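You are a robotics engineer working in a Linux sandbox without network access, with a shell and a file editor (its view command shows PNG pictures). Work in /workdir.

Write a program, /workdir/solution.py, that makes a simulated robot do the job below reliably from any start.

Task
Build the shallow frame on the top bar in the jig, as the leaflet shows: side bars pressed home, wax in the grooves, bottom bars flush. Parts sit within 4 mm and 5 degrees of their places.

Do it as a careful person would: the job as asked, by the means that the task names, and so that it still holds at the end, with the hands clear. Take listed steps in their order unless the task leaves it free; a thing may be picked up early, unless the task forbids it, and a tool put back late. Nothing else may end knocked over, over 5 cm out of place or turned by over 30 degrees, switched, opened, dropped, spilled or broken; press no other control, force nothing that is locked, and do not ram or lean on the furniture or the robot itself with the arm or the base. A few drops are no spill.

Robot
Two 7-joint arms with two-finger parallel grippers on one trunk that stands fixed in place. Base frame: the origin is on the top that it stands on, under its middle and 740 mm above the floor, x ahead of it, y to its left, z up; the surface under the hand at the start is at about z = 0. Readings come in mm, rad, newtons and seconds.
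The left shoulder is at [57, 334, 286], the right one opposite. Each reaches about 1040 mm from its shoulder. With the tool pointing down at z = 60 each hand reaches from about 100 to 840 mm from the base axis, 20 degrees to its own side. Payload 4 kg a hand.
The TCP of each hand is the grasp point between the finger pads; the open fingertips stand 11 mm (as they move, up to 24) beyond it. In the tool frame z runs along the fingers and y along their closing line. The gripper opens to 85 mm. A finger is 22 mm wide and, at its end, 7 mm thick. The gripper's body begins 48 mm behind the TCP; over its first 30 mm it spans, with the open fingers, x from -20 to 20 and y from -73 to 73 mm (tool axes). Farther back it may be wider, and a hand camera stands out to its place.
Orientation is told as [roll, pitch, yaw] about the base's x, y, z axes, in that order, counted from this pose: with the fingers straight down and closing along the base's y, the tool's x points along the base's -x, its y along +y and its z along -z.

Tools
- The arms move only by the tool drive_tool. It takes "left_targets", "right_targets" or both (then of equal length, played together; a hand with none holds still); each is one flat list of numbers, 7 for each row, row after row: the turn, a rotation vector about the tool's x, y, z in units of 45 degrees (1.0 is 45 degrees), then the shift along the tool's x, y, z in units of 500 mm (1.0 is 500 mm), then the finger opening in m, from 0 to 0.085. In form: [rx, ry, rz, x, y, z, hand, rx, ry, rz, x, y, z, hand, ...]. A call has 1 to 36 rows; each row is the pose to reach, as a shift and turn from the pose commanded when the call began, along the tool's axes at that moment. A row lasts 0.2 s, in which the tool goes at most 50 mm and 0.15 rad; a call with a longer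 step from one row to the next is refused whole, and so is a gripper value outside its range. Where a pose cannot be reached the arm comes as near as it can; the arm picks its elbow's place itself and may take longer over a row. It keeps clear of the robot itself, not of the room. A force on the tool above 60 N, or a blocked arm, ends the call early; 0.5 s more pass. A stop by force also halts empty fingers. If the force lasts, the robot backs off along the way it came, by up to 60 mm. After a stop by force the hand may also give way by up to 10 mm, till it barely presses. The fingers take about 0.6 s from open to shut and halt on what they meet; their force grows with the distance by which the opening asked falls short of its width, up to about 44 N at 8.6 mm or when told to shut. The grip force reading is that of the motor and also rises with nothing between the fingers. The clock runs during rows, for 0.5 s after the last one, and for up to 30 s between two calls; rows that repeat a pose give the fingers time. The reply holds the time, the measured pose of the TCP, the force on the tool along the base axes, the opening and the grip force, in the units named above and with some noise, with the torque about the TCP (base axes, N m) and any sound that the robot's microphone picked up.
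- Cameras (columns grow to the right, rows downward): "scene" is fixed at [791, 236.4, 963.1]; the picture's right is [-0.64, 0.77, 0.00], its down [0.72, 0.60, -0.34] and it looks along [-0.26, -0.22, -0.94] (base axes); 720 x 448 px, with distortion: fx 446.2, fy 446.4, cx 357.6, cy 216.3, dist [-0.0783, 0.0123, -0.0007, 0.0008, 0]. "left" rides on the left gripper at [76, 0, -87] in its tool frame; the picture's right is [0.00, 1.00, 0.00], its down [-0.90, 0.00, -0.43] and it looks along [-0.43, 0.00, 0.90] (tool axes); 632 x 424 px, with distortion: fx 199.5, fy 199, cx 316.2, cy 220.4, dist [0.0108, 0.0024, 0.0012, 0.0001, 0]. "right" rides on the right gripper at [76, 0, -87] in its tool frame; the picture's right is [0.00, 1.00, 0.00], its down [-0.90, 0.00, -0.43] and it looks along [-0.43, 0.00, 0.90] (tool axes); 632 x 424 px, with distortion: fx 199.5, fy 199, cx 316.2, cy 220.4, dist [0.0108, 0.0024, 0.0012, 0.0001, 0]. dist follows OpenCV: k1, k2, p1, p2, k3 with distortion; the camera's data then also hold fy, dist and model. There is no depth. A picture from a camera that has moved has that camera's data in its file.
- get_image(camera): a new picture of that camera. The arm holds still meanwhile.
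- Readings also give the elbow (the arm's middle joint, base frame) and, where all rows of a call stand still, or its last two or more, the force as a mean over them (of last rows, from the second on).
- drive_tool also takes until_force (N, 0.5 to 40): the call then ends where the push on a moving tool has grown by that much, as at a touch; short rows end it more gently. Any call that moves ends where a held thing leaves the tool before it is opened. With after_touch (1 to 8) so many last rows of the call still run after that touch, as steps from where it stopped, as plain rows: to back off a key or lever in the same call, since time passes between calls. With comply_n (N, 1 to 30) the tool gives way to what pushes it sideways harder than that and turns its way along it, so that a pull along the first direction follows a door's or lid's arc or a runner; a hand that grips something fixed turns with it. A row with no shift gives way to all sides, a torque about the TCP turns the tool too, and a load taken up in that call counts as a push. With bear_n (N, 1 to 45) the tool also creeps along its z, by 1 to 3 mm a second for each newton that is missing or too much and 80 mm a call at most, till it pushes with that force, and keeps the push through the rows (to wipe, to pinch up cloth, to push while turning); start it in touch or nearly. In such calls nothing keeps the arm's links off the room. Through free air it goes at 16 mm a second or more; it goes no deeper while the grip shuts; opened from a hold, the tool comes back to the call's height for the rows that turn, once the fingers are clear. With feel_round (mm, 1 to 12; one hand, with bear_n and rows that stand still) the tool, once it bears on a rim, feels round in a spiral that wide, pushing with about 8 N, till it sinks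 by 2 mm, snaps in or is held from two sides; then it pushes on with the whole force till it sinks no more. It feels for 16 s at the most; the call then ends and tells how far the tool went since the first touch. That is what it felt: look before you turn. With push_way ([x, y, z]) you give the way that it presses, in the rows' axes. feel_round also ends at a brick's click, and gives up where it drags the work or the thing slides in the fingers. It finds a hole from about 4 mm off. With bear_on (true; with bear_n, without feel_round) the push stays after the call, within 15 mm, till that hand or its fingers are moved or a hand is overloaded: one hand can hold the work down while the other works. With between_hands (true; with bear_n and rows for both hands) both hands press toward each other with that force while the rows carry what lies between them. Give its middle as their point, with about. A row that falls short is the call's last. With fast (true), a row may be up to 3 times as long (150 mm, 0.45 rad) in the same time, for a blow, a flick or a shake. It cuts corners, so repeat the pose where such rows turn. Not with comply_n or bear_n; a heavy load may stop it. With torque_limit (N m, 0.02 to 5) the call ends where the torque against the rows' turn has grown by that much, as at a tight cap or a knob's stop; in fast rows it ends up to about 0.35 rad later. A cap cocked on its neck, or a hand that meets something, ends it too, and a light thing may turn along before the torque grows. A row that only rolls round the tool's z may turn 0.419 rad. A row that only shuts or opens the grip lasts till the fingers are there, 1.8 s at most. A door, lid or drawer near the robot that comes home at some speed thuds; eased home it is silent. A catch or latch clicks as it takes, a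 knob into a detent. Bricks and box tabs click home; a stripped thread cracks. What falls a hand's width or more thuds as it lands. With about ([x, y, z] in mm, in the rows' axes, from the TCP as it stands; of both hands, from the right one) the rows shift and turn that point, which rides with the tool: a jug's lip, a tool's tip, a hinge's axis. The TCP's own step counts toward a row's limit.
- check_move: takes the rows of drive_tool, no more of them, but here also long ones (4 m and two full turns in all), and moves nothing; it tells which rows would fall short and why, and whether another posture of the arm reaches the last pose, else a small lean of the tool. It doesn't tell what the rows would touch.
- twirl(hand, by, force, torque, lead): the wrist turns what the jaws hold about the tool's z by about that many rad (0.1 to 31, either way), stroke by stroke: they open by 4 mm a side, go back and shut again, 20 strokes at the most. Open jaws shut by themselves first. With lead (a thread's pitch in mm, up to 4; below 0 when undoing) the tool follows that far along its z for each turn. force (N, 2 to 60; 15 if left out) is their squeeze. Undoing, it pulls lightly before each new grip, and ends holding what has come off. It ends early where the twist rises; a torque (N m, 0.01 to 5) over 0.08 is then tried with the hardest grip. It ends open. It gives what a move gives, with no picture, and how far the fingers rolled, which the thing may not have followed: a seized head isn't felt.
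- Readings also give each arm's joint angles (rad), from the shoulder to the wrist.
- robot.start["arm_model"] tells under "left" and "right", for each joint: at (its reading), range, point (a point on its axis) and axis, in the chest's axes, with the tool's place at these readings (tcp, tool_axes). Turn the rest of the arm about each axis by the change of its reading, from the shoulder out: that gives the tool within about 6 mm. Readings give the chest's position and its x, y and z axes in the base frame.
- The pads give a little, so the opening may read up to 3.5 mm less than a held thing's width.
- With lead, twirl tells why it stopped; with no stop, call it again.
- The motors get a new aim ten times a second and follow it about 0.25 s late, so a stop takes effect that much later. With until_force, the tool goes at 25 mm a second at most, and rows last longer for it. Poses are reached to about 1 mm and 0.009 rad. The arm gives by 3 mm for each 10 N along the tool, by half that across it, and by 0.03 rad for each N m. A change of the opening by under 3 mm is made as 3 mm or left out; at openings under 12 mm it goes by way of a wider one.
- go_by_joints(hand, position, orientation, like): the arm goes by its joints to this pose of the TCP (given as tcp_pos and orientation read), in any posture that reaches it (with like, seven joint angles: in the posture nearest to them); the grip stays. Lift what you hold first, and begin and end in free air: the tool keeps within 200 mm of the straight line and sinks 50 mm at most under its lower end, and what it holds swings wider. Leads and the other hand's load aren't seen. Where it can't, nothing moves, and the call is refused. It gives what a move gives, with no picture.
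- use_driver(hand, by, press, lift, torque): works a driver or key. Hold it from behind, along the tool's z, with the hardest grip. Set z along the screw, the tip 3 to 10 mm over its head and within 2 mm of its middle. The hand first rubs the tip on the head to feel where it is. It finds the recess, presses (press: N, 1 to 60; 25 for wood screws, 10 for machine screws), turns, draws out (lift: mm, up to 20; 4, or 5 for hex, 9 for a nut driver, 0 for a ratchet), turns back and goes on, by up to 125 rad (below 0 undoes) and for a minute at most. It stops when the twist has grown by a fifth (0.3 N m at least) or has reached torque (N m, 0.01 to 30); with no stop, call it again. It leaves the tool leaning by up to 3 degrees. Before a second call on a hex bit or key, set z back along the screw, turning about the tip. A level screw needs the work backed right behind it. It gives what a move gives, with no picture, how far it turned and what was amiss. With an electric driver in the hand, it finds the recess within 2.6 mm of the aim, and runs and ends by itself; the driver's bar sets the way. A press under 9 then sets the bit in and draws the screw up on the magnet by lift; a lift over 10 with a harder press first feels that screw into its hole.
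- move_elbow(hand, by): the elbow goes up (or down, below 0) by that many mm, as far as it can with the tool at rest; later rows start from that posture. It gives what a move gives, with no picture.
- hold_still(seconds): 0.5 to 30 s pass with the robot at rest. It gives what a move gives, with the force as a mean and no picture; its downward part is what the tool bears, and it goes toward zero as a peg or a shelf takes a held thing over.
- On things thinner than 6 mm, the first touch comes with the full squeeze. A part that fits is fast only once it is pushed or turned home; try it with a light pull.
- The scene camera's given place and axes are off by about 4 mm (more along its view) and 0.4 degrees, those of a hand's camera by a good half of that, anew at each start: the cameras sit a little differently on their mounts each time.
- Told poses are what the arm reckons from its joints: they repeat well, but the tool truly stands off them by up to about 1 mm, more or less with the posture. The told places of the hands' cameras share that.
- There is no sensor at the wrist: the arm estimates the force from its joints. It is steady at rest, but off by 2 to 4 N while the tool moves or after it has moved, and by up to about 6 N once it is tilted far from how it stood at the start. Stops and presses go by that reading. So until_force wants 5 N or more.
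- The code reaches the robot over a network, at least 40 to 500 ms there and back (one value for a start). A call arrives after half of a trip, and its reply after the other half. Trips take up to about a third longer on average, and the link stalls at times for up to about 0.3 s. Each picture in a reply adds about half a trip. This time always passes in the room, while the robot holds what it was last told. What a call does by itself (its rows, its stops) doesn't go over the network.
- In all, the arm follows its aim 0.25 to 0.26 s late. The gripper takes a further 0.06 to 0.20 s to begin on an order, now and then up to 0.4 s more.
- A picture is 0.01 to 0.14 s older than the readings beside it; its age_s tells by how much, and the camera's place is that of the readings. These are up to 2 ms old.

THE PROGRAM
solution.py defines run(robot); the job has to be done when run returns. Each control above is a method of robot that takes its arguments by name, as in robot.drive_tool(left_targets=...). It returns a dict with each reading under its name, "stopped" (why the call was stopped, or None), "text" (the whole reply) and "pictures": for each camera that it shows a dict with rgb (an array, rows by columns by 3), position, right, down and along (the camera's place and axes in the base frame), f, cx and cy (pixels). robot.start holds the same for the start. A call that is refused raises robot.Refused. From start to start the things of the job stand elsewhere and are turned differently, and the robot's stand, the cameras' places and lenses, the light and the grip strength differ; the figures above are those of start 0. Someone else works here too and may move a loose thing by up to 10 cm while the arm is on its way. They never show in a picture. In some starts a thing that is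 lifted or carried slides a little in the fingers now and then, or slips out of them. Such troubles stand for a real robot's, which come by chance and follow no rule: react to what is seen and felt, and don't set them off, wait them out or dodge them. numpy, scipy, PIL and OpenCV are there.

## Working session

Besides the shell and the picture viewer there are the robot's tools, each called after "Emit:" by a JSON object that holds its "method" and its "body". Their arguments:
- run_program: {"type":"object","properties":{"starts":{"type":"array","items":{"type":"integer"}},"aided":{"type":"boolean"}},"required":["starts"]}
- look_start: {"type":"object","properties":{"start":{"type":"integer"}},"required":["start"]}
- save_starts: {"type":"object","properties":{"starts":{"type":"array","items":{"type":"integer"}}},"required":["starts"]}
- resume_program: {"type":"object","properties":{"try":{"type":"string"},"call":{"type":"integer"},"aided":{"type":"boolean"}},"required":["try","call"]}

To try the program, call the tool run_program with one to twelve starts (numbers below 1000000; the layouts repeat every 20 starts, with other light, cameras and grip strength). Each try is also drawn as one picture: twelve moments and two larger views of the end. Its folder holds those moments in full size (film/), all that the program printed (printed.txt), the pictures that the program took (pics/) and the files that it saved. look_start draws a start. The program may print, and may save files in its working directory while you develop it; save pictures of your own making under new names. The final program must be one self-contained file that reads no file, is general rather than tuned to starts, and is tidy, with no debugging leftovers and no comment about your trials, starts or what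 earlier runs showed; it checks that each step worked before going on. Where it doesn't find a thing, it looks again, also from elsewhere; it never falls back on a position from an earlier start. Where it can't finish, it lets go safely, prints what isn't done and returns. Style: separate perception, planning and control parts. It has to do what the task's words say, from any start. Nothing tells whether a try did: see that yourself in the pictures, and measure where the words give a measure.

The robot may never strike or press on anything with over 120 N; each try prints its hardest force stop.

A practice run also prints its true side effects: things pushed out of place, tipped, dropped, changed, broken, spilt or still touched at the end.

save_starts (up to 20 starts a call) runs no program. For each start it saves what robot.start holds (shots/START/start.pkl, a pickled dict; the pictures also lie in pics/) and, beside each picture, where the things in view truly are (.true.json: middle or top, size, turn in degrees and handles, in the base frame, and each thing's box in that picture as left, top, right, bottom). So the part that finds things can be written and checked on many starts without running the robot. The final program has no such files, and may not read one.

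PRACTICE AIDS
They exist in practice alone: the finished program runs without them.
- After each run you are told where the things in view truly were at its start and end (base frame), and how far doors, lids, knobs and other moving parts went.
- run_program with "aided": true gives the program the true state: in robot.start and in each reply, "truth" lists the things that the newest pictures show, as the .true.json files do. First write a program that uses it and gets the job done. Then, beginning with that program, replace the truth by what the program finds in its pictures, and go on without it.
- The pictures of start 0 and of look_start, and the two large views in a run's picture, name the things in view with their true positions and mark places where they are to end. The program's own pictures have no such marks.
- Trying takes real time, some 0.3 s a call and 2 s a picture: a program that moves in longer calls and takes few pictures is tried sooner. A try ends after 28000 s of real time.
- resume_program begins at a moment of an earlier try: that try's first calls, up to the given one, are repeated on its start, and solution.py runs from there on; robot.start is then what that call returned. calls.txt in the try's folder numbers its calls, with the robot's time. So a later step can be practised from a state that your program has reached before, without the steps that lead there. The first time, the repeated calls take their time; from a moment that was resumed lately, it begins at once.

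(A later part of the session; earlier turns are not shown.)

```bash
cd /workdir; cat src/c_fit.py src/d_find.py
```

```text
# ======================================================================
# Perception: fitting models to the edges in pictures
# ======================================================================

OPPONENT = np.array([[0.58, 0.58, 0.58], [1.1, 0.0, -1.1], [-0.7, 1.4, -0.7]])
PROFILE_STEP = 0.3
TEMPLATE = (np.arange(8) - 3.5) * 2 * PROFILE_STEP


class Estimate:
    """A pose that a fit may change, within `sigma`: mm along and degrees about its own axes."""

    def __init__(self, pose, sigma=(0,) * 6, shape=None, pivot=(0, 0, 0)):
        self.prior, self.shape, self.pivot = pose, shape, np.array(pivot, float)
        self.sigma = np.array(sigma, float) * np.repeat((1, np.pi / 180), 3)
        self.delta = np.zeros(6)
        self.expected = self.matched = 0.0

    @property
    def pose(self):
        R = Rotation.from_rotvec(self.delta[3:]).as_matrix()
        return self.prior @ Pose(self.delta[:3] + self.pivot - R @ self.pivot, R)

    @property
    def free(self):
        return self.sigma.any()

    @property
    def support(self):
        """The share of its visible edges that the last fit found in the pictures."""
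        return self.matched / max(self.expected, 1.0)

    def jacobian(self, points):
        """How points that ride with this pose move per unit of each of its six parameters."""
        pose = self.pose
        lever = points - pose(self.pivot)
        axes = pose.R.T
        shifts = np.broadcast_to(axes, (len(points), 3, 3))
        return np.concatenate([shifts, np.cross(axes, lever[:, None])], 1)


class View:
    """A picture, its camera, and the grippers that may stand in the way."""

    def __init__(self, picture, mount, grippers, slack=(0,) * 6):
        self.rgb = np.asarray(picture["rgb"])
        self.image = cv2.GaussianBlur(self.rgb.astype(np.float32), (0, 0), 0.6) @ OPPONENT.T.astype(np.float32)
        axes = np.array([picture["right"], picture["down"], picture["along"]], float).T
        self.told = Pose(picture["position"], Rotation.from_matrix(axes).as_matrix())
        self.focal = np.array([picture["f"], picture.get("fy", picture["f"])], float)
        self.centre = np.array([picture["cx"], picture["cy"]], float)
        self.dist = np.array(picture.get("dist", np.zeros(5)), float)
        self.size = np.array(self.rgb.shape[1::-1])
        self.mount, self.grippers = mount, grippers
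        self.slack = Estimate(Pose(), slack)

    @property
    def camera(self):
        return self.told @ self.mount.pose @ self.slack.pose

    def project(self, points):
        """Pixel places of points; those behind the camera or far aside land outside the picture."""
        local = self.camera.inv(points)
        xy = np.clip(local[..., :2] / np.maximum(local[..., 2:], 1e-3), -2.2, 2.2)
        x, y = xy[..., 0], xy[..., 1]
        k1, k2, p1, p2, k3 = self.dist
        r2 = x * x + y * y
        radial = 1 + r2 * (k1 + r2 * (k2 + r2 * k3))
        bent = np.stack([x * radial + 2 * p1 * x * y + p2 * (r2 + 2 * x * x),
                         y * radial + 2 * p2 * x * y + p1 * (r2 + 2 * y * y)], -1)
        return np.where(local[..., 2:] > 5, bent * self.focal + self.centre, -1e3)

    def rays(self, pixels):
        flat = ((pixels - self.centre) / self.focal).reshape(-1, 1, 2)
        xy = cv2.undistortPoints(flat, np.eye(3), self.dist).reshape(-1, 2)
        return unit(np.c_[xy, np.ones(len(xy))]) @ self.camera.R.T

    def inside(self, pixels, margin=0):
        return ((pixels >= margin) & (pixels <= self.size - 1 - margin)).all(-1)

    def render(self, pixels, things):
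        """What the model shows at these pixels: colour, distance, thing number and block number."""
        origin, rays = self.camera.p, self.rays(pixels)
        distance = np.where(rays[:, 2] < -0.05, origin[2] / np.maximum(-rays[:, 2], 0.05), 1e4)
        colour = np.tile(np.array(GREY, float), (len(rays), 1))
        owner, number = np.full(len(rays), -1), np.zeros(len(rays), int)
        for i, thing in enumerate(list(things) + self.grippers):
            pose = thing.pose
            reach, hit_block, normal = thing.shape.cast(pose.inv(origin), rays @ pose.R)
            hit = reach < distance
            shade = np.interp(normal[hit] @ pose.R[2], (-1, 0, 0.3, 0.8), (0.4, 0.66, 0.69, 1))
            colour[hit] = thing.shape.colours[hit_block[hit]] * shade[:, None]
            distance[hit], owner[hit], number[hit] = reach[hit], i, hit_block[hit]
        shape = pixels.shape[:-1]
        return colour.reshape(shape + (3,)), distance.reshape(shape), owner.reshape(shape), number.reshape(shape)


class EdgeSamples:
    """Points on the edges of a thing that a view should show, with the colour steps across them."""

    SPACING = 4.0

    def __init__(self, view, things, index):
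        self.view, self.thing = view, things[index]
        self._spread()
        if len(self.local):
            self._keep_visible(things, index)
        if len(self.local):
            self._predict_steps(things)

    def _keep(self, mask):
        for name in ("local", "tangent", "edge"):
            setattr(self, name, getattr(self, name)[mask])

    def _spread(self):
        ends = self.thing.shape.corners[:, Shape.EDGES].reshape(-1, 2, 3)
        world = self.thing.pose(ends)
        length = np.linalg.norm(ends[:, 1] - ends[:, 0], axis=1)
        depth = np.maximum(self.view.camera.inv(world)[..., 2].mean(1), 80)
        count = np.clip(np.ceil(length * self.view.focal[0] / depth / self.SPACING), 2, 40).astype(int)
        self.edge = np.repeat(np.arange(len(ends)), count)
        share = np.concatenate([(np.arange(n) + 1) / (n + 1) for n in count])[:, None]
        along = (ends[:, 1] - ends[:, 0])[self.edge]
        self.local, self.tangent = ends[self.edge, 0] + share * along, unit(along)
        _, pixels, _, scale = self.locate()
        self._keep(self.view.inside(pixels, 6) & (scale * length[self.edge] > 3))

    def _keep_visible(self, things, index):
        world, pixels, across, _ = self.locate()
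        sides = pixels[:, None] + across[:, None] * np.array([-0.15, 0.15])[:, None]
        colour, distance, owner, number = self.view.render(sides, things)
        gap = distance - np.linalg.norm(world - self.view.camera.p, axis=1)[:, None]
        own = (owner == index) & (number == (self.edge // len(Shape.EDGES))[:, None]) & (abs(gap) < 2)
        with np.errstate(invalid="ignore"):
            contrast = np.linalg.norm(colour[:, 1] - colour[:, 0], axis=1) > 15
        self._keep(own.any(1) & (gap > -2).all(1) & contrast)

    def _predict_steps(self, things):
        _, pixels, across, _ = self.locate()
        colour = self.view.render(pixels[:, None] + across[:, None] * TEMPLATE[:, None], things)[0]
        steps = np.diff(colour @ OPPONENT.T, axis=1)
        known = np.nan_to_num(np.linalg.norm(steps, axis=(1, 2))) > 15
        self._keep(known)
        self.steps = steps[known]
        self.contrast = np.linalg.norm(self.steps, axis=(1, 2))
        self.weight = np.minimum(1, 6 / np.bincount(self.edge, minlength=1)[self.edge]) ** 0.6
        self.trust = self.weight * np.minimum(self.contrast / 100, 1)

    def locate(self):
        """World points, their pixels, the unit normals of the edges there, and pixels per mm along them."""
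        pose = self.thing.pose
        world = pose(self.local)
        pixels = self.view.project(world)
        along = self.view.project(pose(self.local + 0.1 * self.tangent)) - pixels
        scale = np.linalg.norm(along, axis=1) + 1e-9
        return world, pixels, along[:, ::-1] * (1, -1) / scale[:, None], 10 * scale

    def responses(self, radius):
        """How strongly the picture shows each point's colour steps, at every offset within the radius."""
        _, pixels, across, _ = self.locate()
        half = int(np.ceil(radius / PROFILE_STEP))
        offsets = np.arange(-half - 8, half + 9) * PROFILE_STEP
        profile = 0
        for aside in (-1.0, 0.0, 1.0):
            start = pixels + aside * across[:, ::-1] * (1, -1)
            at = (start[:, None] + across[:, None] * offsets[:, None]).astype(np.float32)
            profile = profile + cv2.remap(self.view.image, at, None, cv2.INTER_CUBIC,
                                          borderMode=cv2.BORDER_REPLICATE) / 3
        slope = (profile[:, 4:] - profile[:, :-4]) * 2.2
        return sum(np.einsum("nkc,nc->nk", slope[:, 2 * j:2 * j + 2 * half + 1], self.steps[:, j])
                   for j in range(self.steps.shape[1])) / self.contrast[:, None]

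    def match(self, radius):
        """Offset to the best edge in the picture within the radius, and its strength."""
        response = self.responses(radius)
        left, mid, right = response[:, :-2], response[:, 1:-1], response[:, 2:]
        shifts = (np.arange(mid.shape[1]) - mid.shape[1] // 2) * PROFILE_STEP
        merit = np.where((mid > left) & (mid >= right), mid, 0) * np.exp(-(shifts / radius) ** 2)
        rows, best = np.arange(len(mid)), merit.argmax(1)
        left, mid, right = left[rows, best], mid[rows, best], right[rows, best]
        fine = np.clip(0.5 * (right - left) / np.maximum(2 * mid - left - right, 1e-6), -1, 1)
        return shifts[best] + fine * PROFILE_STEP, np.where(merit[rows, best] > 0, mid, 0)

    def jacobians(self):
        """Pixels across the edge per unit of each parameter, for every estimate that bears on it."""
        world, pixels, across, _ = self.locate()
        moved = self.view.project(world[:, None] + 0.05 * np.eye(3)) - pixels[:, None]
        gradient = np.einsum("nak,nk->na", moved, across) / 0.05
        camera = Estimate(self.view.camera).jacobian(world)
        seen = -np.einsum("npa,na->np", camera, gradient)
        own = np.einsum("npa,na->np", self.thing.jacobian(world), gradient)
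        return (self.thing, own), (self.view.mount, seen), (self.view.slack, seen)


def fit(views, things, scenery=(), radii=(5, 3, 2, 1.5), cameras=True):
    """Moves the free estimates till the edges of the things lie on those in the pictures."""
    world = list(things) + list(scenery)
    candidates = list(things)
    if cameras:
        candidates += [view.slack for view in views] + [view.mount for view in views]
    free = [estimate for estimate in dict.fromkeys(candidates) if estimate.free]
    column = {estimate: 6 * i for i, estimate in enumerate(free)}
    sigma = np.concatenate([estimate.sigma for estimate in free] + [np.zeros(0)])
    for stage, radius in enumerate(radii):
        if stage in (0, 2):
            groups = [EdgeSamples(view, world, i) for view in views for i in range(len(things))]
            groups = [group for group in groups if len(group.local)]
        for thing in things:
            thing.expected = thing.matched = 0.0
        if not groups:
            return
        blocks, offsets, weights = [], [], []
        for group in groups:
            offset, strength = group.match(radius)
            found = strength > np.maximum(0.15 * group.contrast, 5)
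            group.thing.expected += group.trust.sum()
            group.thing.matched += (group.trust * found * np.exp(-(offset / 0.8) ** 4)).sum()
            rows = np.zeros((len(offset), len(sigma)))
            for estimate, jacobian in group.jacobians():
                if estimate in column:
                    rows[:, column[estimate]:column[estimate] + 6] = jacobian
            noise = 0.2 + 10 / np.maximum(np.minimum(strength, group.contrast), 1)
            blocks.append(rows * sigma)
            offsets.append(offset)
            weights.append(found * group.weight / noise ** 2)
        if free:
            scaled = np.concatenate([estimate.delta for estimate in free]) / np.maximum(sigma, 1e-12)
            step = robust_step(np.vstack(blocks), np.concatenate(offsets), np.concatenate(weights), scaled, radius)
            for estimate in free:
                estimate.delta = estimate.delta + (step * sigma)[column[estimate]:column[estimate] + 6]


def robust_step(rows, offsets, weights, state, radius):
    """Least-squares step under a unit Gaussian prior that lets go of outliers bit by bit."""
    step = np.zeros(len(state))
    for scale in np.geomspace(radius, 0.5, 8):
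        weighted = rows.T * (weights / (1 + ((offsets - rows @ step) / scale) ** 2) ** 2)
        step = np.linalg.solve(weighted @ rows + np.eye(len(state)), weighted @ offsets - state)
    return step


def search(views, guess, scenery, reach=15):
    """Moves a guess, within its bounds, to where most of its edges meet edges in the pictures."""
    groups = [EdgeSamples(view, [guess, *scenery], 0) for view in views]
    groups = [group for group in groups if len(group.local)]
    if not groups:
        return
    table = np.vstack([np.tanh(np.maximum(group.responses(reach), 0) / (0.4 * group.contrast[:, None]))
                       * group.trust[:, None] for group in groups])
    rows = np.vstack([group.jacobians()[0][1] for group in groups]) * guess.sigma / PROFILE_STEP
    random = np.random.default_rng(0)
    leaders = np.zeros((30, 6))
    for spread, blur in ((1.2, 4), (0.5, 2.5), (0.25, 1), (0.12, 0.1)):
        states = np.vstack([leaders, np.repeat(leaders, 50, 0) + spread * random.normal(size=(50 * len(leaders), 6))])
        columns = np.clip(np.rint(states @ rows.T).astype(int) + table.shape[1] // 2, 0, table.shape[1] - 1)
        score = gaussian_filter1d(table, blur)[np.arange(len(table)), columns].sum(1) - 0.3 * (states ** 2).sum(1)
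        leaders = states[np.argsort(-score)[:len(leaders)]]
    guess.delta = leaders[0] * guess.sigma


def best_fit(views, guesses, scenery):
    """Fits each guess at a thing's pose, and gives the one that the pictures bear out best."""
    for guess in guesses:
        search(views, guess, scenery)
        fit(views, [guess], scenery, radii=(2, 1.5), cameras=False)
    best = max(guesses, key=lambda guess: guess.support)
    fit(views, [best], scenery, radii=(2, 1.5), cameras=False)
    return best


# ======================================================================
# Perception: finding long pale strips of wood on the table
# ======================================================================

MAP_STEP = 2.0
MAP_X, MAP_Y = np.arange(50, 1000, MAP_STEP), np.arange(-350, 450, MAP_STEP)
RIDGE_CAP = 0.3


def overhead_map(view, height, known=()):
    """Log brightness of a level plane as if seen from above; NaN where known things hide it."""
    coarse = np.stack(np.meshgrid(*(np.arange(2.5, size, 6) for size in view.size)), -1)
    hidden = (view.render(coarse, known)[2] >= 0).astype(np.uint8)
    hidden = cv2.resize(hidden, None, fx=6, fy=6, interpolation=cv2.INTER_NEAREST)
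    brightness = np.log(view.rgb[..., 1:].mean(2, dtype=np.float32) + 5)
    rows, columns = np.minimum(hidden.shape, brightness.shape)
    brightness[:rows, :columns][hidden[:rows, :columns] > 0] = np.nan
    points = np.stack(np.meshgrid(MAP_X, MAP_Y, [height]), -1)[:, :, 0]
    return cv2.remap(brightness, view.project(points).astype(np.float32), None, cv2.INTER_LINEAR,
< truncated lines 291-308 >
...[0], MAP_Y[0])
            found.append((score[row, column], Pose((*at, 0), turn(Z, yaw))))
            score[max(row - flank, 0):row + flank] = 0
    strips = []
    for score, pose in sorted(found, key=lambda entry: -entry[0]):
        if score > 0.5 and all(abs(other.inv(pose.p)[1]) > width + 4 for other in strips):
            strips.append(pose)
    return strips[:count]


def resting_pose(pose, supports):
    """How a bottom bar that lies along this pose's x comes to rest on the table and the supports."""
    along = np.linspace(-BAR_LENGTH / 2, BAR_LENGTH / 2, 90)
    level = Pose(pose.p * (1, 1, 0), turn(Z, np.degrees(np.arctan2(pose.R[1, 0], pose.R[0, 0]))))
    sky = level.p + 1e6 * Z
    floor = np.zeros(len(along))
    for thing, aside in itertools.product(supports, (-2.5, 2.5)):
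        rays = unit(level(along[:, None] * X + aside * Y) - sky)
        floor = np.maximum(floor, 1e6 - thing.shape.cast(thing.pose.inv(sky), rays @ thing.pose.R)[0])
    half = len(along) // 2
    slope = (floor[half:] - floor[:half, None]) / (along[half:] - along[:half, None])
    middle = floor[half:] - slope * along[half:]
    best = np.unravel_index(middle.argmax(), middle.shape)
    return level @ Pose((0, 0, middle[best] + BAR_WIDTH / 2), turn(Y, -np.degrees(np.arctan(slope[best]))))


# ======================================================================
# Perception: finding a part that may lie anywhere, by its colour
# ======================================================================

# Log red to green, log blue to green and log green of each material, less those of the table.
TINTS = {GREY: (0, 0, 0), BROWN: (0.15, -0.15, -0.05), PINE: (0.06, -0.14, 0.45), WAX: (0.145, -0.4, 0.25)}
TINT_SPREAD = (0.03, 0.05, 0.3)
TABLE_END, TABLE_SIDE = 430.0, 300.0
SEARCH_SPACE = grid(np.arange(-TABLE_END, TABLE_END, 7), np.arange(LEAFLET_Y, TABLE_SIDE, 5), np.arange(3, 160, 7))


class Sighting:
    """Where a view shows a material that the known things do not account for."""

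    def __init__(self, view, scenery, material, kit):
        self.view = view
        pixels = np.stack(np.meshgrid(*(np.arange(0.5, size - 1, 2) for size in view.size)), -1)
        model, self.distance, _, _ = view.render(pixels, scenery)
        ground = kit.inv(view.camera.p + view.rays(pixels) * self.distance.reshape(-1, 1)).reshape(model.shape)
        x, y, z = np.moveaxis(ground, -1, 0)
        on_table = (abs(x) < TABLE_END) & (LEAFLET_Y - 20 < y) & (y < TABLE_SIDE) & np.isfinite(model[..., 0])
        rgb = cv2.resize(view.rgb.astype(np.float32), model.shape[1::-1], interpolation=cv2.INTER_AREA)
        red, green, blue = np.log(rgb + 5).transpose(2, 0, 1)
        tint = np.stack([red - green, blue - green, green], -1)
        tint -= np.median(tint[on_table & (z < 1)], axis=0)
        likeness = {colour: (1 + (((tint - typical) / TINT_SPREAD) ** 2).sum(-1) / 4) ** -3
                    for colour, typical in TINTS.items()}
        self.vote = 2 * likeness[material] / sum(likeness.values()) - 1
        same = abs(model[..., 0] / model[..., 2] - material[0] / material[2]) < 0.2
        moot = (cv2.dilate(same.astype(np.uint8), np.ones((3, 3))) > 0) | ~on_table
        self.vote[moot] = np.minimum(self.vote[moot], 0)

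    def votes(self, points):
        """For each point, from 1 if the material shows there to -1 if not; 0 if the point is hidden."""
        pixels = self.view.project(points)
        column, row = np.moveaxis(np.clip(pixels // 2, 0, self.view.size // 2 - 1).astype(int), -1, 0)
        free = np.linalg.norm(points - self.view.camera.p, axis=-1) < self.distance[row, column] + 2
        return np.where(points[..., 2] < -3, -1, self.vote[row, column] * (free & self.view.inside(pixels)))

    def dismiss(self, points):
        """Takes away the votes within the outline of these points."""
        outline = cv2.convexHull((self.view.project(points) / 2).astype(np.int32))
        within = cv2.fillConvexPoly(np.zeros(self.vote.shape, np.uint8), outline, 1) > 0
        self.vote[within] = np.minimum(self.vote[within], 0)


def rough_pose(sightings, size, space):
    """The pose of a box of this size that explains most of the votes, by random search; or None."""
    strength = sum(sighting.votes(space) for sighting in sightings)
    if strength.max() < 1.5:
        return None
    random = np.random.default_rng(0)
    a, b = random.choice(space[strength > 0.5 * strength.max()], (2, 3000)) + random.normal(size=(2, 3000, 3))
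    along = unit(b - a)
    across = unit(np.cross(along, random.normal(size=a.shape)))
    axes = np.roll(np.stack([along, across, np.cross(along, across)], -1), size.argmax(), -1)
    centres, turns = (a + b) / 2, Rotation.from_matrix(axes)
    body = grid(*(np.linspace(-0.5, 0.5, int(np.sqrt(extent / 2))) * max(extent - 6, 0) for extent in size))
    for spread in np.geomspace(20, 1, 12):
        axes = turns.as_matrix()
        points, score = centres[:, None] + np.einsum("nab,kb->nka", axes, body), 0
        for sighting in sightings:
            area = abs(np.einsum("na,nab->nb", unit(centres - sighting.view.camera.p), axes)) @ (1 / size)
            score = score + area * sighting.votes(points).mean(1)
        parents = np.repeat(np.argsort(-score)[:30], 40)
        noise = spread * random.normal(size=(len(parents), 6)) * random.random((len(parents), 6)) ** 2
        noise[::40] = 0
        centres = centres[parents] + turns[parents].apply(noise[:, :3])
        turns = turns[parents] * Rotation.from_rotvec(noise[:, 3:] * 2 / (size.sum() - size))
    return Pose(centres[0], turns[0].as_matrix())


# ======================================================================
# Perception: what is known of the things on the table
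# ======================================================================

SURE, VERY_SURE = 0.45, 0.68
NOWHERE = Pose((0, 0, -1000))


class Part:
    """A part of the frame and where it was last seen."""

    def __init__(self, name, blocks, pose=NOWHERE):
        self.name, self.blocks, self.shape, self.pose = name, blocks, Shape(blocks), pose
        self.corners = self.shape.corners.reshape(-1, 3)
        self.size = np.ptp(self.corners, axis=0)
        self.middle = self.corners.min(0) + self.size / 2
        self.length_axis, self.width_axis, _ = np.eye(3)[np.argsort(-self.size)]
        turns = [Pose(self.middle, R) @ Pose(-self.middle) for R in Rotation.create_group("O").as_matrix()]
        corners = cKDTree(self.corners)
        self.symmetries = [pose for pose in turns if corners.query(pose(self.corners))[0].max() < 0.1]

    def estimate(self, sigma=(0,) * 6):
        return Estimate(self.pose, sigma, self.shape)

    def alike(self):
        """All the poses in which the part would look just as it does."""
        return [self.pose @ symmetry for symmetry in self.symmetries]

    def match(self, place):
        """Of the poses that look alike, takes on the one that is turned most like this place."""
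        self.pose = max(self.alike(), key=lambda pose: np.trace(place.R.T @ pose.R))


class Scene:
    """The jig, the frame as far as it is built, and the loose parts, kept up to date from views."""

    def __init__(self, kit):
        self.side_bars = {end: Part("side bar", SIDE_BLOCKS) for end in HOLDERS}
        self.wax = Part("wax sheet", WAX_BLOCKS)
        self.loose, self.fitted = [self.wax, *self.side_bars.values()], {}
        self.lay_out(kit)

    def lay_out(self, kit):
        self.kit = self.frame = kit
        self.wax.pose = kit @ RACK
        for end, part in self.side_bars.items():
            part.pose = kit @ HOLDERS[end]

    @classmethod
    def find(cls, view):
        """The scene whose top bar, side bars and wax show in the view, or None."""
        scenes = []
        for kit in find_strips(overhead_map(view, BODY_TOP - 2), TOP_LENGTH, TOP_WIDTH, np.arange(-45, 46, 1.5), 3):
            guesses = [Estimate(kit @ Pose(shift * X), (5, 5, 3, 0.4, 0.4, 1), LAID_OUT) for shift in (0, -8, 8)]
            best = best_fit([view], guesses, [Estimate(kit, shape=JIG)])
            level = Pose(best.pose.p * (1, 1, 0), turn(Z, turn_vector(best.pose.R)[2]))
            scenes.append((best.support, level))
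        support, kit = max(scenes, key=lambda entry: entry[0], default=(0, None))
        return cls(kit) if support > SURE else None

    def survey(self, views):
        """Fits the kit and the cameras' mounts together; tells whether all the parts are there."""
        mounts, jig, fits = [view.mount for view in views], Estimate(self.kit, shape=JIG), []
        for shift in (0 * X, 4 * (X + Y), 4 * (X - Y), -4 * (X + Y), -4 * (X - Y)):
            for estimate in mounts + [view.slack for view in views]:
                estimate.delta = np.zeros(6)
            whole = Estimate(self.kit.moved(shift), (6, 6, 0, 0, 0, 1), LAID_OUT)
            fit(views, [whole], [jig], radii=(8, 5, 3, 2))
            fits.append((whole, [mount.delta for mount in mounts]))
        whole, deltas = max(fits, key=lambda entry: entry[0].support)
        for view, delta in zip(views, deltas):
            view.mount.delta, view.slack.delta = delta, np.zeros(6)
        self.lay_out(whole.pose)
        top = Estimate(self.kit, (3, 3, 0, 0, 0, 0.5), TOP_BAR)
        parts = [part.estimate((2, 2, 0, 1.5, 0.7, 1)) for part in self.loose]
        fit(views, [top] + parts, [Estimate(self.kit, shape=JIG)], radii=(4, 3, 2, 1.5))
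        self.kit = self.frame = top.pose
        for part, estimate in zip(self.loose, parts):
            part.pose = estimate.pose
        return min(estimate.support for estimate in [top] + parts) > SURE

    def built(self, without=None):
        """The shape of the frame so far."""
        fitted = [placed(place, part.blocks) for part, place in self.fitted.items() if part is not without]
        return Shape(sum(fitted, TOP_BLOCKS))

    def scenery(self, without=None, frame=True):
        """Everything that is known, as fixed estimates."""
        things = [Estimate(self.kit, shape=JIG)] + [part.estimate() for part in self.loose if part is not without]
        return things + [Estimate(self.frame, shape=self.built(without))] * frame

    def obstacles(self, without):
        """Points on all that a hand has to keep clear of."""
        points = [thing.pose(thing.shape.skin(4)) for thing in self.scenery(without)]
        return np.vstack(points + [self.kit(LEAFLET_ROOM.skin(15))])

    def locate_frame(self, views):
        """Updates the frame, which has play in the jig and rocks once it has side bars."""
        rock = 1.0 if self.fitted else 0.0
        frame = Estimate(self.kit, (0.8, 0.8, 0.2, rock, 0.05, 0.1), self.built(), JIG_TOP * Z)
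        fit(views, [frame], self.scenery(frame=False), radii=(4, 3, 2, 1.5))
        self.frame = frame.pose
        return frame.support > SURE

    def locate(self, views, part, guesses, sigma, pivot=(0, 0, 0), screens=(), sure=SURE):
        """Updates a part from the best of several guesses at its pose; tells whether it was seen."""
        estimates = [Estimate(guess, sigma, part.shape, pivot) for guess in guesses]
        best = best_fit(views, estimates, self.scenery(without=part) + list(screens))
        seen = best.support > (VERY_SURE if part.blocks is BAR_BLOCKS else sure)
        if seen:
            part.pose = best.pose
        return seen

    def locate_held(self, views, part, tool):
        """Updates a part in the fingers, where it may have slid down and turned about the closing line."""
        guesses = [part.pose.moved(-drop * Z) for drop in (0, 4, 9, 15, 21, 27, 33)]
        swing = np.maximum(2 * abs(part.pose.R.T @ tool.R[:, 1]), 0.5)
        return self.locate(views, part, guesses, (1.5, 1.5, 3, *swing), part.pose.inv(tool.p),
                           [Estimate(tool, shape=HAND_SHADOW)])

    def locate_anywhere(self, views, part):
        """Updates a part that may have fallen to any place; tells whether it was seen."""
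        sightings = [Sighting(view, self.scenery(without=part), part.blocks[-1][1], self.kit) for view in views]
        for _ in range(3):
            box = rough_pose(sightings, part.size, self.kit(SEARCH_SPACE))
            if box is None:
                return False
            if self.locate_about(views, part, box, 2.5):
                return True
            for sighting in sightings:
                sighting.dismiss(box(part.corners - part.middle))
        return False

    def locate_about(self, views, part, box, play):
        """Updates a part whose middle is near a pose, whichever end is which and however it is rolled."""
        swing = np.degrees(2 * play / (part.size.sum() - part.size))
        rolls = np.array([0, -1.5, 1.5]) * (swing @ part.length_axis)
        guesses = [box @ Pose(R=turn(part.width_axis, flip) @ turn(part.length_axis, roll)) @ Pose(-part.middle)
                   for flip in (0, 180) for roll in rolls]
        return self.locate(views, part, guesses, (play, play, play, *swing), part.middle, sure=VERY_SURE)

    def find_bottom_bars(self, views):
        """Looks for the bottom bars that lie about, afresh, and gives them as parts."""
        self.loose = [part for part in self.loose if part.blocks is not BAR_BLOCKS]
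        supports, bars = self.scenery(), []
        for view in views:
            overhead = overhead_map(view, JIG_TOP, self.scenery()[1:])
            for strip in find_strips(overhead, BAR_LENGTH, BAR_WIDTH, np.arange(-60, 61, 1.0), 3):
                bar = Part("bottom bar", BAR_BLOCKS, strip)
                if self.locate_lying(views, bar, supports, (0, -8, 8)) and not any(
                        np.linalg.norm(bar.pose.p - other.pose.p) < BAR_WIDTH / 2 for other in bars):
                    bars.append(bar)
                    self.loose.append(bar)
        return bars

    def locate_lying(self, views, bar, supports, shifts=(0,)):
        """Updates a bottom bar that lies on the table or on the supports."""
        rough = [resting_pose(bar.pose @ Pose(shift * X), supports) for shift in shifts]
        return (self.locate(views, bar, rough, (4, 4, 3, 0, 1, 1))
                and self.locate(views, bar, [resting_pose(bar.pose, supports)], (2, 2, 0.3, 0, 0.1, 0.5)))

    def error(self, part, place, points):
        """How far these points of a part are from where they belong, along the frame's axes."""
        return (self.frame.inv @ part.pose)(points) - place(points)

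    def join(self, part, place):
        """From now on the part counts as a piece of the frame."""
        self.loose.remove(part)
        self.fitted[part] = place

    def misplaced(self, views):
        """The fitted parts that do not show within 3 mm of their places."""
        return [part for part, place in self.fitted.items()
                if not self.locate(views, part, [self.frame @ place], (1.5, 1.5, 1.5, 0.5, 0.3, 0.3), part.middle)
                or abs(self.error(part, place, [part.middle])).max() > 3]
```

```bash
cd /workdir; sed -n 1,45p src/d_find.py; cat src/e_plan.py src/f_control.py
```

```text
# ======================================================================
# Perception: finding long pale strips of wood on the table
# ======================================================================

MAP_STEP = 2.0
MAP_X, MAP_Y = np.arange(50, 1000, MAP_STEP), np.arange(-350, 450, MAP_STEP)
RIDGE_CAP = 0.3


def overhead_map(view, height, known=()):
    """Log brightness of a level plane as if seen from above; NaN where known things hide it."""
    coarse = np.stack(np.meshgrid(*(np.arange(2.5, size, 6) for size in view.size)), -1)
    hidden = (view.render(coarse, known)[2] >= 0).astype(np.uint8)
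    hidden = cv2.resize(hidden, None, fx=6, fy=6, interpolation=cv2.INTER_NEAREST)
    brightness = np.log(view.rgb[..., 1:].mean(2, dtype=np.float32) + 5)
    rows, columns = np.minimum(hidden.shape, brightness.shape)
    brightness[:rows, :columns][hidden[:rows, :columns] > 0] = np.nan
    points = np.stack(np.meshgrid(MAP_X, MAP_Y, [height]), -1)[:, :, 0]
    return cv2.remap(brightness, view.project(points).astype(np.float32), None, cv2.INTER_LINEAR,
                     borderMode=cv2.BORDER_CONSTANT, borderValue=np.nan)


def find_strips(overhead, length, width, yaws, count):
    """The level poses, best first, at which a strip of this size is paler than both its flanks."""
    size = overhead.shape[::-1]
    core, flank = max(int(width / MAP_STEP) - 2, 1) | 1, int(width / 2 / MAP_STEP) + 4
    found = []
    for yaw in yaws:
        warp = cv2.getRotationMatrix2D((size[0] / 2, size[1] / 2), yaw, 1)
        turned = cv2.warpAffine(overhead, warp, size, borderValue=np.nan)
        middle = cv2.filter2D(turned, -1, np.full((core, 1), 1 / core))
        ridge = middle - np.fmax(np.roll(turned, flank, 0), np.roll(turned, -flank, 0))
        ridge = np.nan_to_num(np.clip(ridge / RIDGE_CAP, -0.3, 1), nan=0.3)
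        score = cv2.blur(ridge, (int(length / MAP_STEP), 3), borderType=cv2.BORDER_CONSTANT)
        for _ in range(count):
            row, column = np.unravel_index(score.argmax(), score.shape)
            at = cv2.invertAffineTransform(warp) @ (column, row, 1) * MAP_STEP + (MAP_X[0], MAP_Y[0])
            found.append((score[row, column], Pose((*at, 0), turn(Z, yaw))))
            score[max(row - flank, 0):row + flank] = 0
    strips = []
    for score, pose in sorted(found, key=lambda entry: -entry[0]):
        if score > 0.5 and all(abs(other.inv(pose.p)[1]) > width + 4 for other in strips):
            strips.append(pose)


# ======================================================================
# Planning: tool poses for looking, gripping and carrying
# ======================================================================
# The left arm builds; the right one only lends its camera, from the side.

DOWN = np.diag([-1.0, 1.0, -1.0])


def hand(point, yaw=0, tilt=0, lean=0):
    """A tool pose with the fingers down, tilted away from the camera's side and leant toward -y."""
    return Pose(point, turn(Z, yaw) @ turn(Y, -tilt) @ turn(X, -lean) @ DOWN)


# With the wrist flipped like this, every pose of the job lies within the joints' ranges.
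WORK_POSTURE = (-0.15, 0.45, -1.33, 1.5, -2.44, -1.46, -1.19)
STRAIGHT_WRIST = hand((600, 170, 480), tilt=60)
SAFE_HEIGHT = 370.0
OVERVIEWS = (hand((400, 100, 380), tilt=15), hand((330, 40, 400), tilt=10), hand((520, 170, 400), tilt=15))

# Places to look from, in the kit's frame.
OBSERVER = hand((-45, -247, 345), lean=-12)
SURVEY = (hand((170, -30, 230), tilt=30), hand((-60, 0, 230)), hand((-200, -10, 230), yaw=-90, tilt=25))
ABOVE_FRAME = hand((-40, 0, 310))
BAR_SEARCH = (hand((-30, 170, 330)), hand((-30, 50, 330)), hand((60, 110, 380), tilt=10), hand((-130, 110, 380)))
WIDE_SEARCH = (hand((-40, 170, 330), yaw=-90), hand((-170, 40, 330)), hand((-20, -60, 330)),
               hand((60, 60, 300)), hand((100, -40, 280), tilt=15))

# Free space beside the kit, with the hand turned to the middle of its wrist's range.
MIDDLE_HEADING = -65.0
TURNING = hand((-20, 130, 340), yaw=MIDDLE_HEADING)
OVER_ALL = FRAME_TOP + 20


class Grip:
    """How a part is taken: the tool's pose on it, the opening before, and the part's width there.

    A leaning hand comes in askew, and the part turns square as the fingers close.
    A grip that is not direct only serves to lay the part down in the open.
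    """

    def __init__(self, pose, opening, width, lean=0, cost=0, direct=True):
        self.in_hand, self.width, self.direct = pose.inv, width, direct
        self.pose = (pose.ahead(FINGERTIP) @ Pose(R=turn(X, lean))).ahead(-FINGERTIP)
        self.opening, self.cost = opening + abs(lean) / 6, cost + abs(lean) * 0.8


# Each side bar goes to the other end, so that a quarter turn of the hand lines it up with its neck.
SIDE_GRIPS = {NEAR: Grip(hand((0, 0, 110), tilt=25), 50, SIDE_WIDTH),
              FAR: Grip(hand((0, 0, 118), yaw=-90, tilt=35), 30, SIDE_THICKNESS)}
WAX_GRIP = Grip(hand((0, 0, WAX_HEIGHT - 22)), 20, WAX_THICKNESS)
BAR_GRIP = Grip(hand((0, 0, BAR_WIDTH / 2 + FINGERTIP - 6.5)), 18, BAR_WIDTH)
LEANS = (0, -12, 12, -24, 24, -33, 33)


def side_bar_grips(end):
    """All grips on a side bar that lies astray and is meant for this end."""
    direct = itertools.product((25, 35, 45, 55), (102,), (0, 1, 2))
    spare = itertools.product((60, 75, 90, 105, 120), (25, 75, 100, 120), (1, 2))
    grips = []
    for (tilt, along, shallow), flat, lean in itertools.product([*direct, *spare], (True, False), LEANS):
        if flat:
            yaw, width, lead = 90 * end - 90, SIDE_WIDTH if along > 60 else 34, (13.5, 7.5, 3.2)[shallow]
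        else:
            yaw, width, lead = -90, SIDE_THICKNESS, (16, 8, -3)[shallow]
        tips = (lead - FINGER_WIDTH / 2 * abs(np.cos(np.radians(tilt))), 0, along)
        pose = Pose(R=turn(Z, yaw)) @ hand(tips, tilt=tilt).ahead(-FINGERTIP)
        cost = abs(tilt - 35) / 10 if tilt < 60 else 8 + abs(tilt - 90) / 10 + abs(along - 75) / 25
        grips.append(Grip(pose, width + 14, width, lean, cost + 2 * shallow, direct=tilt < 60))
    return grips


def wax_grips():
    return [Grip(WAX_GRIP.pose.moved((along, 0, rise)), 24, WAX_THICKNESS, lean, abs(along) / 10 + rise / 5)
            for along, rise, lean in itertools.product((0, -40, 40), (0, 18), LEANS)]


def bottom_bar_grips():
    return [Grip(BAR_GRIP.pose.moved((along, 0, rise)), 16, BAR_WIDTH, lean, abs(along) / 20 + 3 * rise)
            for along, rise, lean in itertools.product(np.arange(-100, 101, 25), (0, 2), LEANS)]


def ranked_grips(part, grips, obstacles):
    """The pairs of a place and a grip on the part for which the hand has room, best first."""
    obstacles = obstacles[np.linalg.norm(obstacles - part.pose(part.middle), axis=1) < 330]
    rooms = {opening: hand_room(opening) for opening in {grip.opening for grip in grips}}
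    options = []
    for place, grip in itertools.product(part.alike(), grips):
        grasp, room = place @ grip.pose, rooms[grip.opening]
        if grasp.R[2, 2] < -0.5 and grasp(room.corners)[..., 2].min() > -0.3:
            clearance = room.clearance(grasp.inv(obstacles))
            if clearance > 0.5:
                options.append((grip.cost - 2 * min(clearance, 5), place, grip))
    return [option[1:] for option in sorted(options, key=lambda option: option[0])]


def heading(pose):
    """The yaw of a tool pose once it is straightened, counted within the wrist's range."""
    upright = Rotation.align_vectors([-Z], [pose.R[:, 2]])[0].as_matrix() @ pose.R
    return (turn_vector(upright @ DOWN)[2] - MIDDLE_HEADING + 180) % 360 + MIDDLE_HEADING - 180


def turning_route(kit, start, goal):
    """Tool poses from one high pose to another, with the hand turning about in free space."""
    first, last = heading(start), heading(goal)
    return [hand(kit(TURNING.p), yaw) for yaw in np.linspace(first, last, int(abs(last - first) / 95) + 2)] + [goal]


def approach_route(grasp):
    """Tool poses from over all that stands on the table to a little before a grasp."""
    before = grasp.ahead(-70)
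    return [before.moved(max(OVER_ALL + 55 - before.p[2], 0) * Z), before]


def lifted(tool, part, in_hand):
    """The tool pose, straight above, at which the held part is over all that stands on the table."""
    return tool.moved(max(OVER_ALL - (tool @ in_hand)(part.corners)[:, 2].min(), 0) * Z)


def laying_pose(kit, part, in_hand, obstacles):
    """A tool pose that lays the held bar on the freest stretch of the table, as level as the hand allows."""
    length = in_hand.R @ part.length_axis
    tool = hand((0, 0, 0), tilt=np.clip(-np.degrees(np.arctan(length[2] / length[0])), -50, 30))
    room = hand_room(50)
    tool = tool.moved(-min(tool(room.corners)[..., 2].min(), (tool @ in_hand)(part.corners)[:, 2].min()) * Z)
    poses = [kit @ tool.moved((x, y, 0)) for y in (190, 215, 240) for x in (-60, -130, 10, -200)]
    return max(poses, key=lambda pose: min(room.clearance(pose.inv(obstacles)),
                                           part.shape.clearance((pose @ in_hand).inv(obstacles)), 25))


# Places of a held part, in the kit's frame, where both cameras see it against a dark ground.
SIDE_HOVERS = {end: NECKS[end].moved((0, 24, 38)) for end in NECKS}
WAX_HOVER = Pose((-20, -38, FRAME_TOP + 22))
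BAR_HOVER = Pose((-20, 60, FRAME_TOP + 26))

KNUCKLE_REACH, KNUCKLE_HEIGHT, KNUCKLE_GAP = 66.0, 84.0, 7.0
CLEAR_OF_FRAME = KNUCKLE_REACH + KNUCKLE_GAP


def side_bar_route(source):
    """Places of a side bar from over its holder, along the open side of the jig, to the other end."""
    start, hover = HOLDERS[source].moved(78 * Z), SIDE_HOVERS[-source].moved(34 * Z)
    return [start, start.moved((64 - start.p[1]) * Y), hover.moved((64 - hover.p[1]) * Y), hover]


def rake_poses(bar):
    """Leaning tool poses that straddle a bottom bar beside the frame and draw it out (kit's frame)."""
    along = np.copysign(50, bar.p[0]) - bar.p[0]
    top = bar((along, 0, BAR_WIDTH / 2))
    leans = np.arange(0, 31)
    room = top[1] + KNUCKLE_HEIGHT * np.sin(np.radians(leans)) - KNUCKLE_REACH * np.cos(np.radians(leans))
    lean = np.interp(KNUCKLE_GAP + 2, room, leans)
    straddle = hand(top - BAR_WIDTH / 2 * Z, yaw=turn_vector(bar.R)[2], lean=lean).ahead(4 - FINGERTIP)
    drawn = hand((straddle.p[0], straddle.p[1] + CLEAR_OF_FRAME + 11 - top[1], straddle.p[2]), lean=lean)
    return straddle, drawn


def fingertips_at(point, end):
    """Tool pose whose lowest fingertip corners are at a point near one end of the frame."""
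    pose = hand((0, 0, 0), tilt=20 if end == FAR else 0)
    return pose.moved(point - pose((11 if end == FAR else 0, 0, FINGERTIP)))


# ======================================================================
# Control: arms and cameras
# ======================================================================

ROW_SHIFT, ROW_TURN, MAX_ROWS = 45.0, 7.5, 36


class Failure(Exception):
    """Something did not go as planned."""


class Arm:
    """One arm: its last readings, the pose it was last told, and the moves made of rows."""

    def __init__(self, robot, side):
        self.robot, self.side = robot, side
        self._read(robot.start)
        self.aim, self.gap = self.pose, min(self.opening, 85.0)

    def _read(self, reply):
        angles = reply[self.side + "_orientation"]
        self.pose = Pose(reply[self.side + "_tcp_pos"], Rotation.from_euler("xyz", angles).as_matrix() @ DOWN)
        self.force = np.array(reply[self.side + "_contact_force"], float)
        self.moment = np.array(reply[self.side + "_moment"], float)
        self.opening = reply[self.side + "_grip_width"]
        self.snapped = "snap" in reply.get("text", "")

    def _targets(self, poses):
        rows = []
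        for pose in poses:
            step = self.aim.inv @ pose
            rows += [*(turn_vector(step.R) / 45), *(step.p / 500), self.gap / 1000]
        return {self.side + "_targets": [float(value) for value in rows]}

    def can_reach(self, poses):
        return "every row is in reach" in self.robot.check_move(**self._targets(poses))["text"]

    def _drive(self, poses, **options):
        """Plays poses as rows; gives the reason if the call was cut short."""
        reply = self.robot.drive_tool(**self._targets(poses), **options)
        self._read(reply)
        stopped = reply["stopped"] or ("out of reach" in reply["text"] and "the pose is out of reach") or None
        if not stopped:
            self.aim = poses[-1]
        elif "row's line" in stopped:
            way = poses[-1].p - self.aim.p
            self.aim = between(self.aim, poses[-1], np.clip((self.pose.p - self.aim.p) @ way / (way @ way), 0, 1))
        else:
            self.aim = self.pose
        if stopped and "left the tool" in stopped:
            raise Failure("a part slipped from the fingers")
        return stopped

    def _rows(self, waypoints, step):
        poses, start = [], self.aim
        for goal in waypoints:
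            way = start.inv @ goal
            count = int(max(np.linalg.norm(way.p) / step, np.linalg.norm(turn_vector(way.R)) / ROW_TURN)) + 1
            poses += [between(start, goal, (i + 1) / count) for i in range(count)]
            start = goal
        return poses

    def go(self, *waypoints, step=ROW_SHIFT):
        """Moves through free air. A part that leaves the fingers ends the move."""
        poses = self._rows(waypoints, step)
        for first in range(0, len(poses), MAX_ROWS):
            stopped = self._drive(poses[first:first + MAX_ROWS])
            if stopped:
                raise Failure("the %s arm was stopped: %s" % (self.side, stopped))

    def feel(self, goal, force=6, step=4):
        """Moves slowly toward a pose; tells whether it met something on the way."""
        return bool(self._drive(self._rows([goal], step)[:MAX_ROWS], until_force=force))

    def press(self, limit):
        """Pushes down in small steps, without straying sideways, till something snaps or the limit is reached."""
        start, rest, drift, aim = self.pose.p, self.force, np.zeros(3), self.aim
        for _ in range(22):
            aim = aim.moved(drift - 3 * Z)
            stopped = self._drive([aim, aim])
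            push, way = self.force - rest, self.pose.p - start
            if self.snapped or stopped or push[2] > limit or abs(way).max() > 4:
                break
            stray = (way - 0.2 * push) * (1, 1, 0)
            aim, drift = aim.moved(-0.7 * stray), drift - 0.3 * stray
        snapped = self.snapped
        self._drive(self._rows([Pose(self.pose.p, self.aim.R)], ROW_SHIFT))
        return snapped or self.snapped

    def set_gap(self, gap):
        self.gap = gap
        self._drive([self.aim] * 2)

    def rise(self, height):
        """Goes straight up to this height, or as near to it as the arm reaches."""
        if self.aim.p[2] < height:
            self._drive(self._rows([Pose((*self.aim.p[:2], height), self.aim.R)], ROW_SHIFT))

    def take_posture(self, pose, joints):
        """Goes to a pose in the posture nearest to these joint angles; tells whether there was a way."""
        angles = Rotation.from_matrix(pose.R @ DOWN).as_euler("xyz")
        try:
            self._read(self.robot.go_by_joints(hand=self.side, position=pose.p.tolist(),
                                               orientation=angles.tolist(), like=list(joints)))
        except self.robot.Refused:
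            return False
        self.aim = pose
        return True

    def raise_elbow(self, by):
        self._read(self.robot.move_elbow(hand=self.side, by=by))


class Cameras:
    """Takes views, and keeps for each hand's camera how it really sits on its mount."""

    SLACK = {"left": (0.5,) * 3 + (0.03,) * 3, "right": (0.1,) * 3 + (0.01,) * 3}

    def __init__(self, robot, arms):
        self.robot, self.arms = robot, arms
        self.mounts = {name: Estimate(Pose(), (2, 2, 2, 0.3, 0.3, 0.3)) for name in self.SLACK}

    def fix_mounts(self):
        self.mounts = {name: Estimate(mount.pose) for name, mount in self.mounts.items()}

    def look(self, name="left"):
        picture = self.robot.get_image(camera=name)["pictures"][name]
        grippers = [Estimate(arm.pose, shape=gripper_shape(arm.opening)) for arm in self.arms]
        return View(picture, self.mounts[name], grippers, self.SLACK[name])

    def look_both(self):
        return [self.look("left"), self.look("right")]
```

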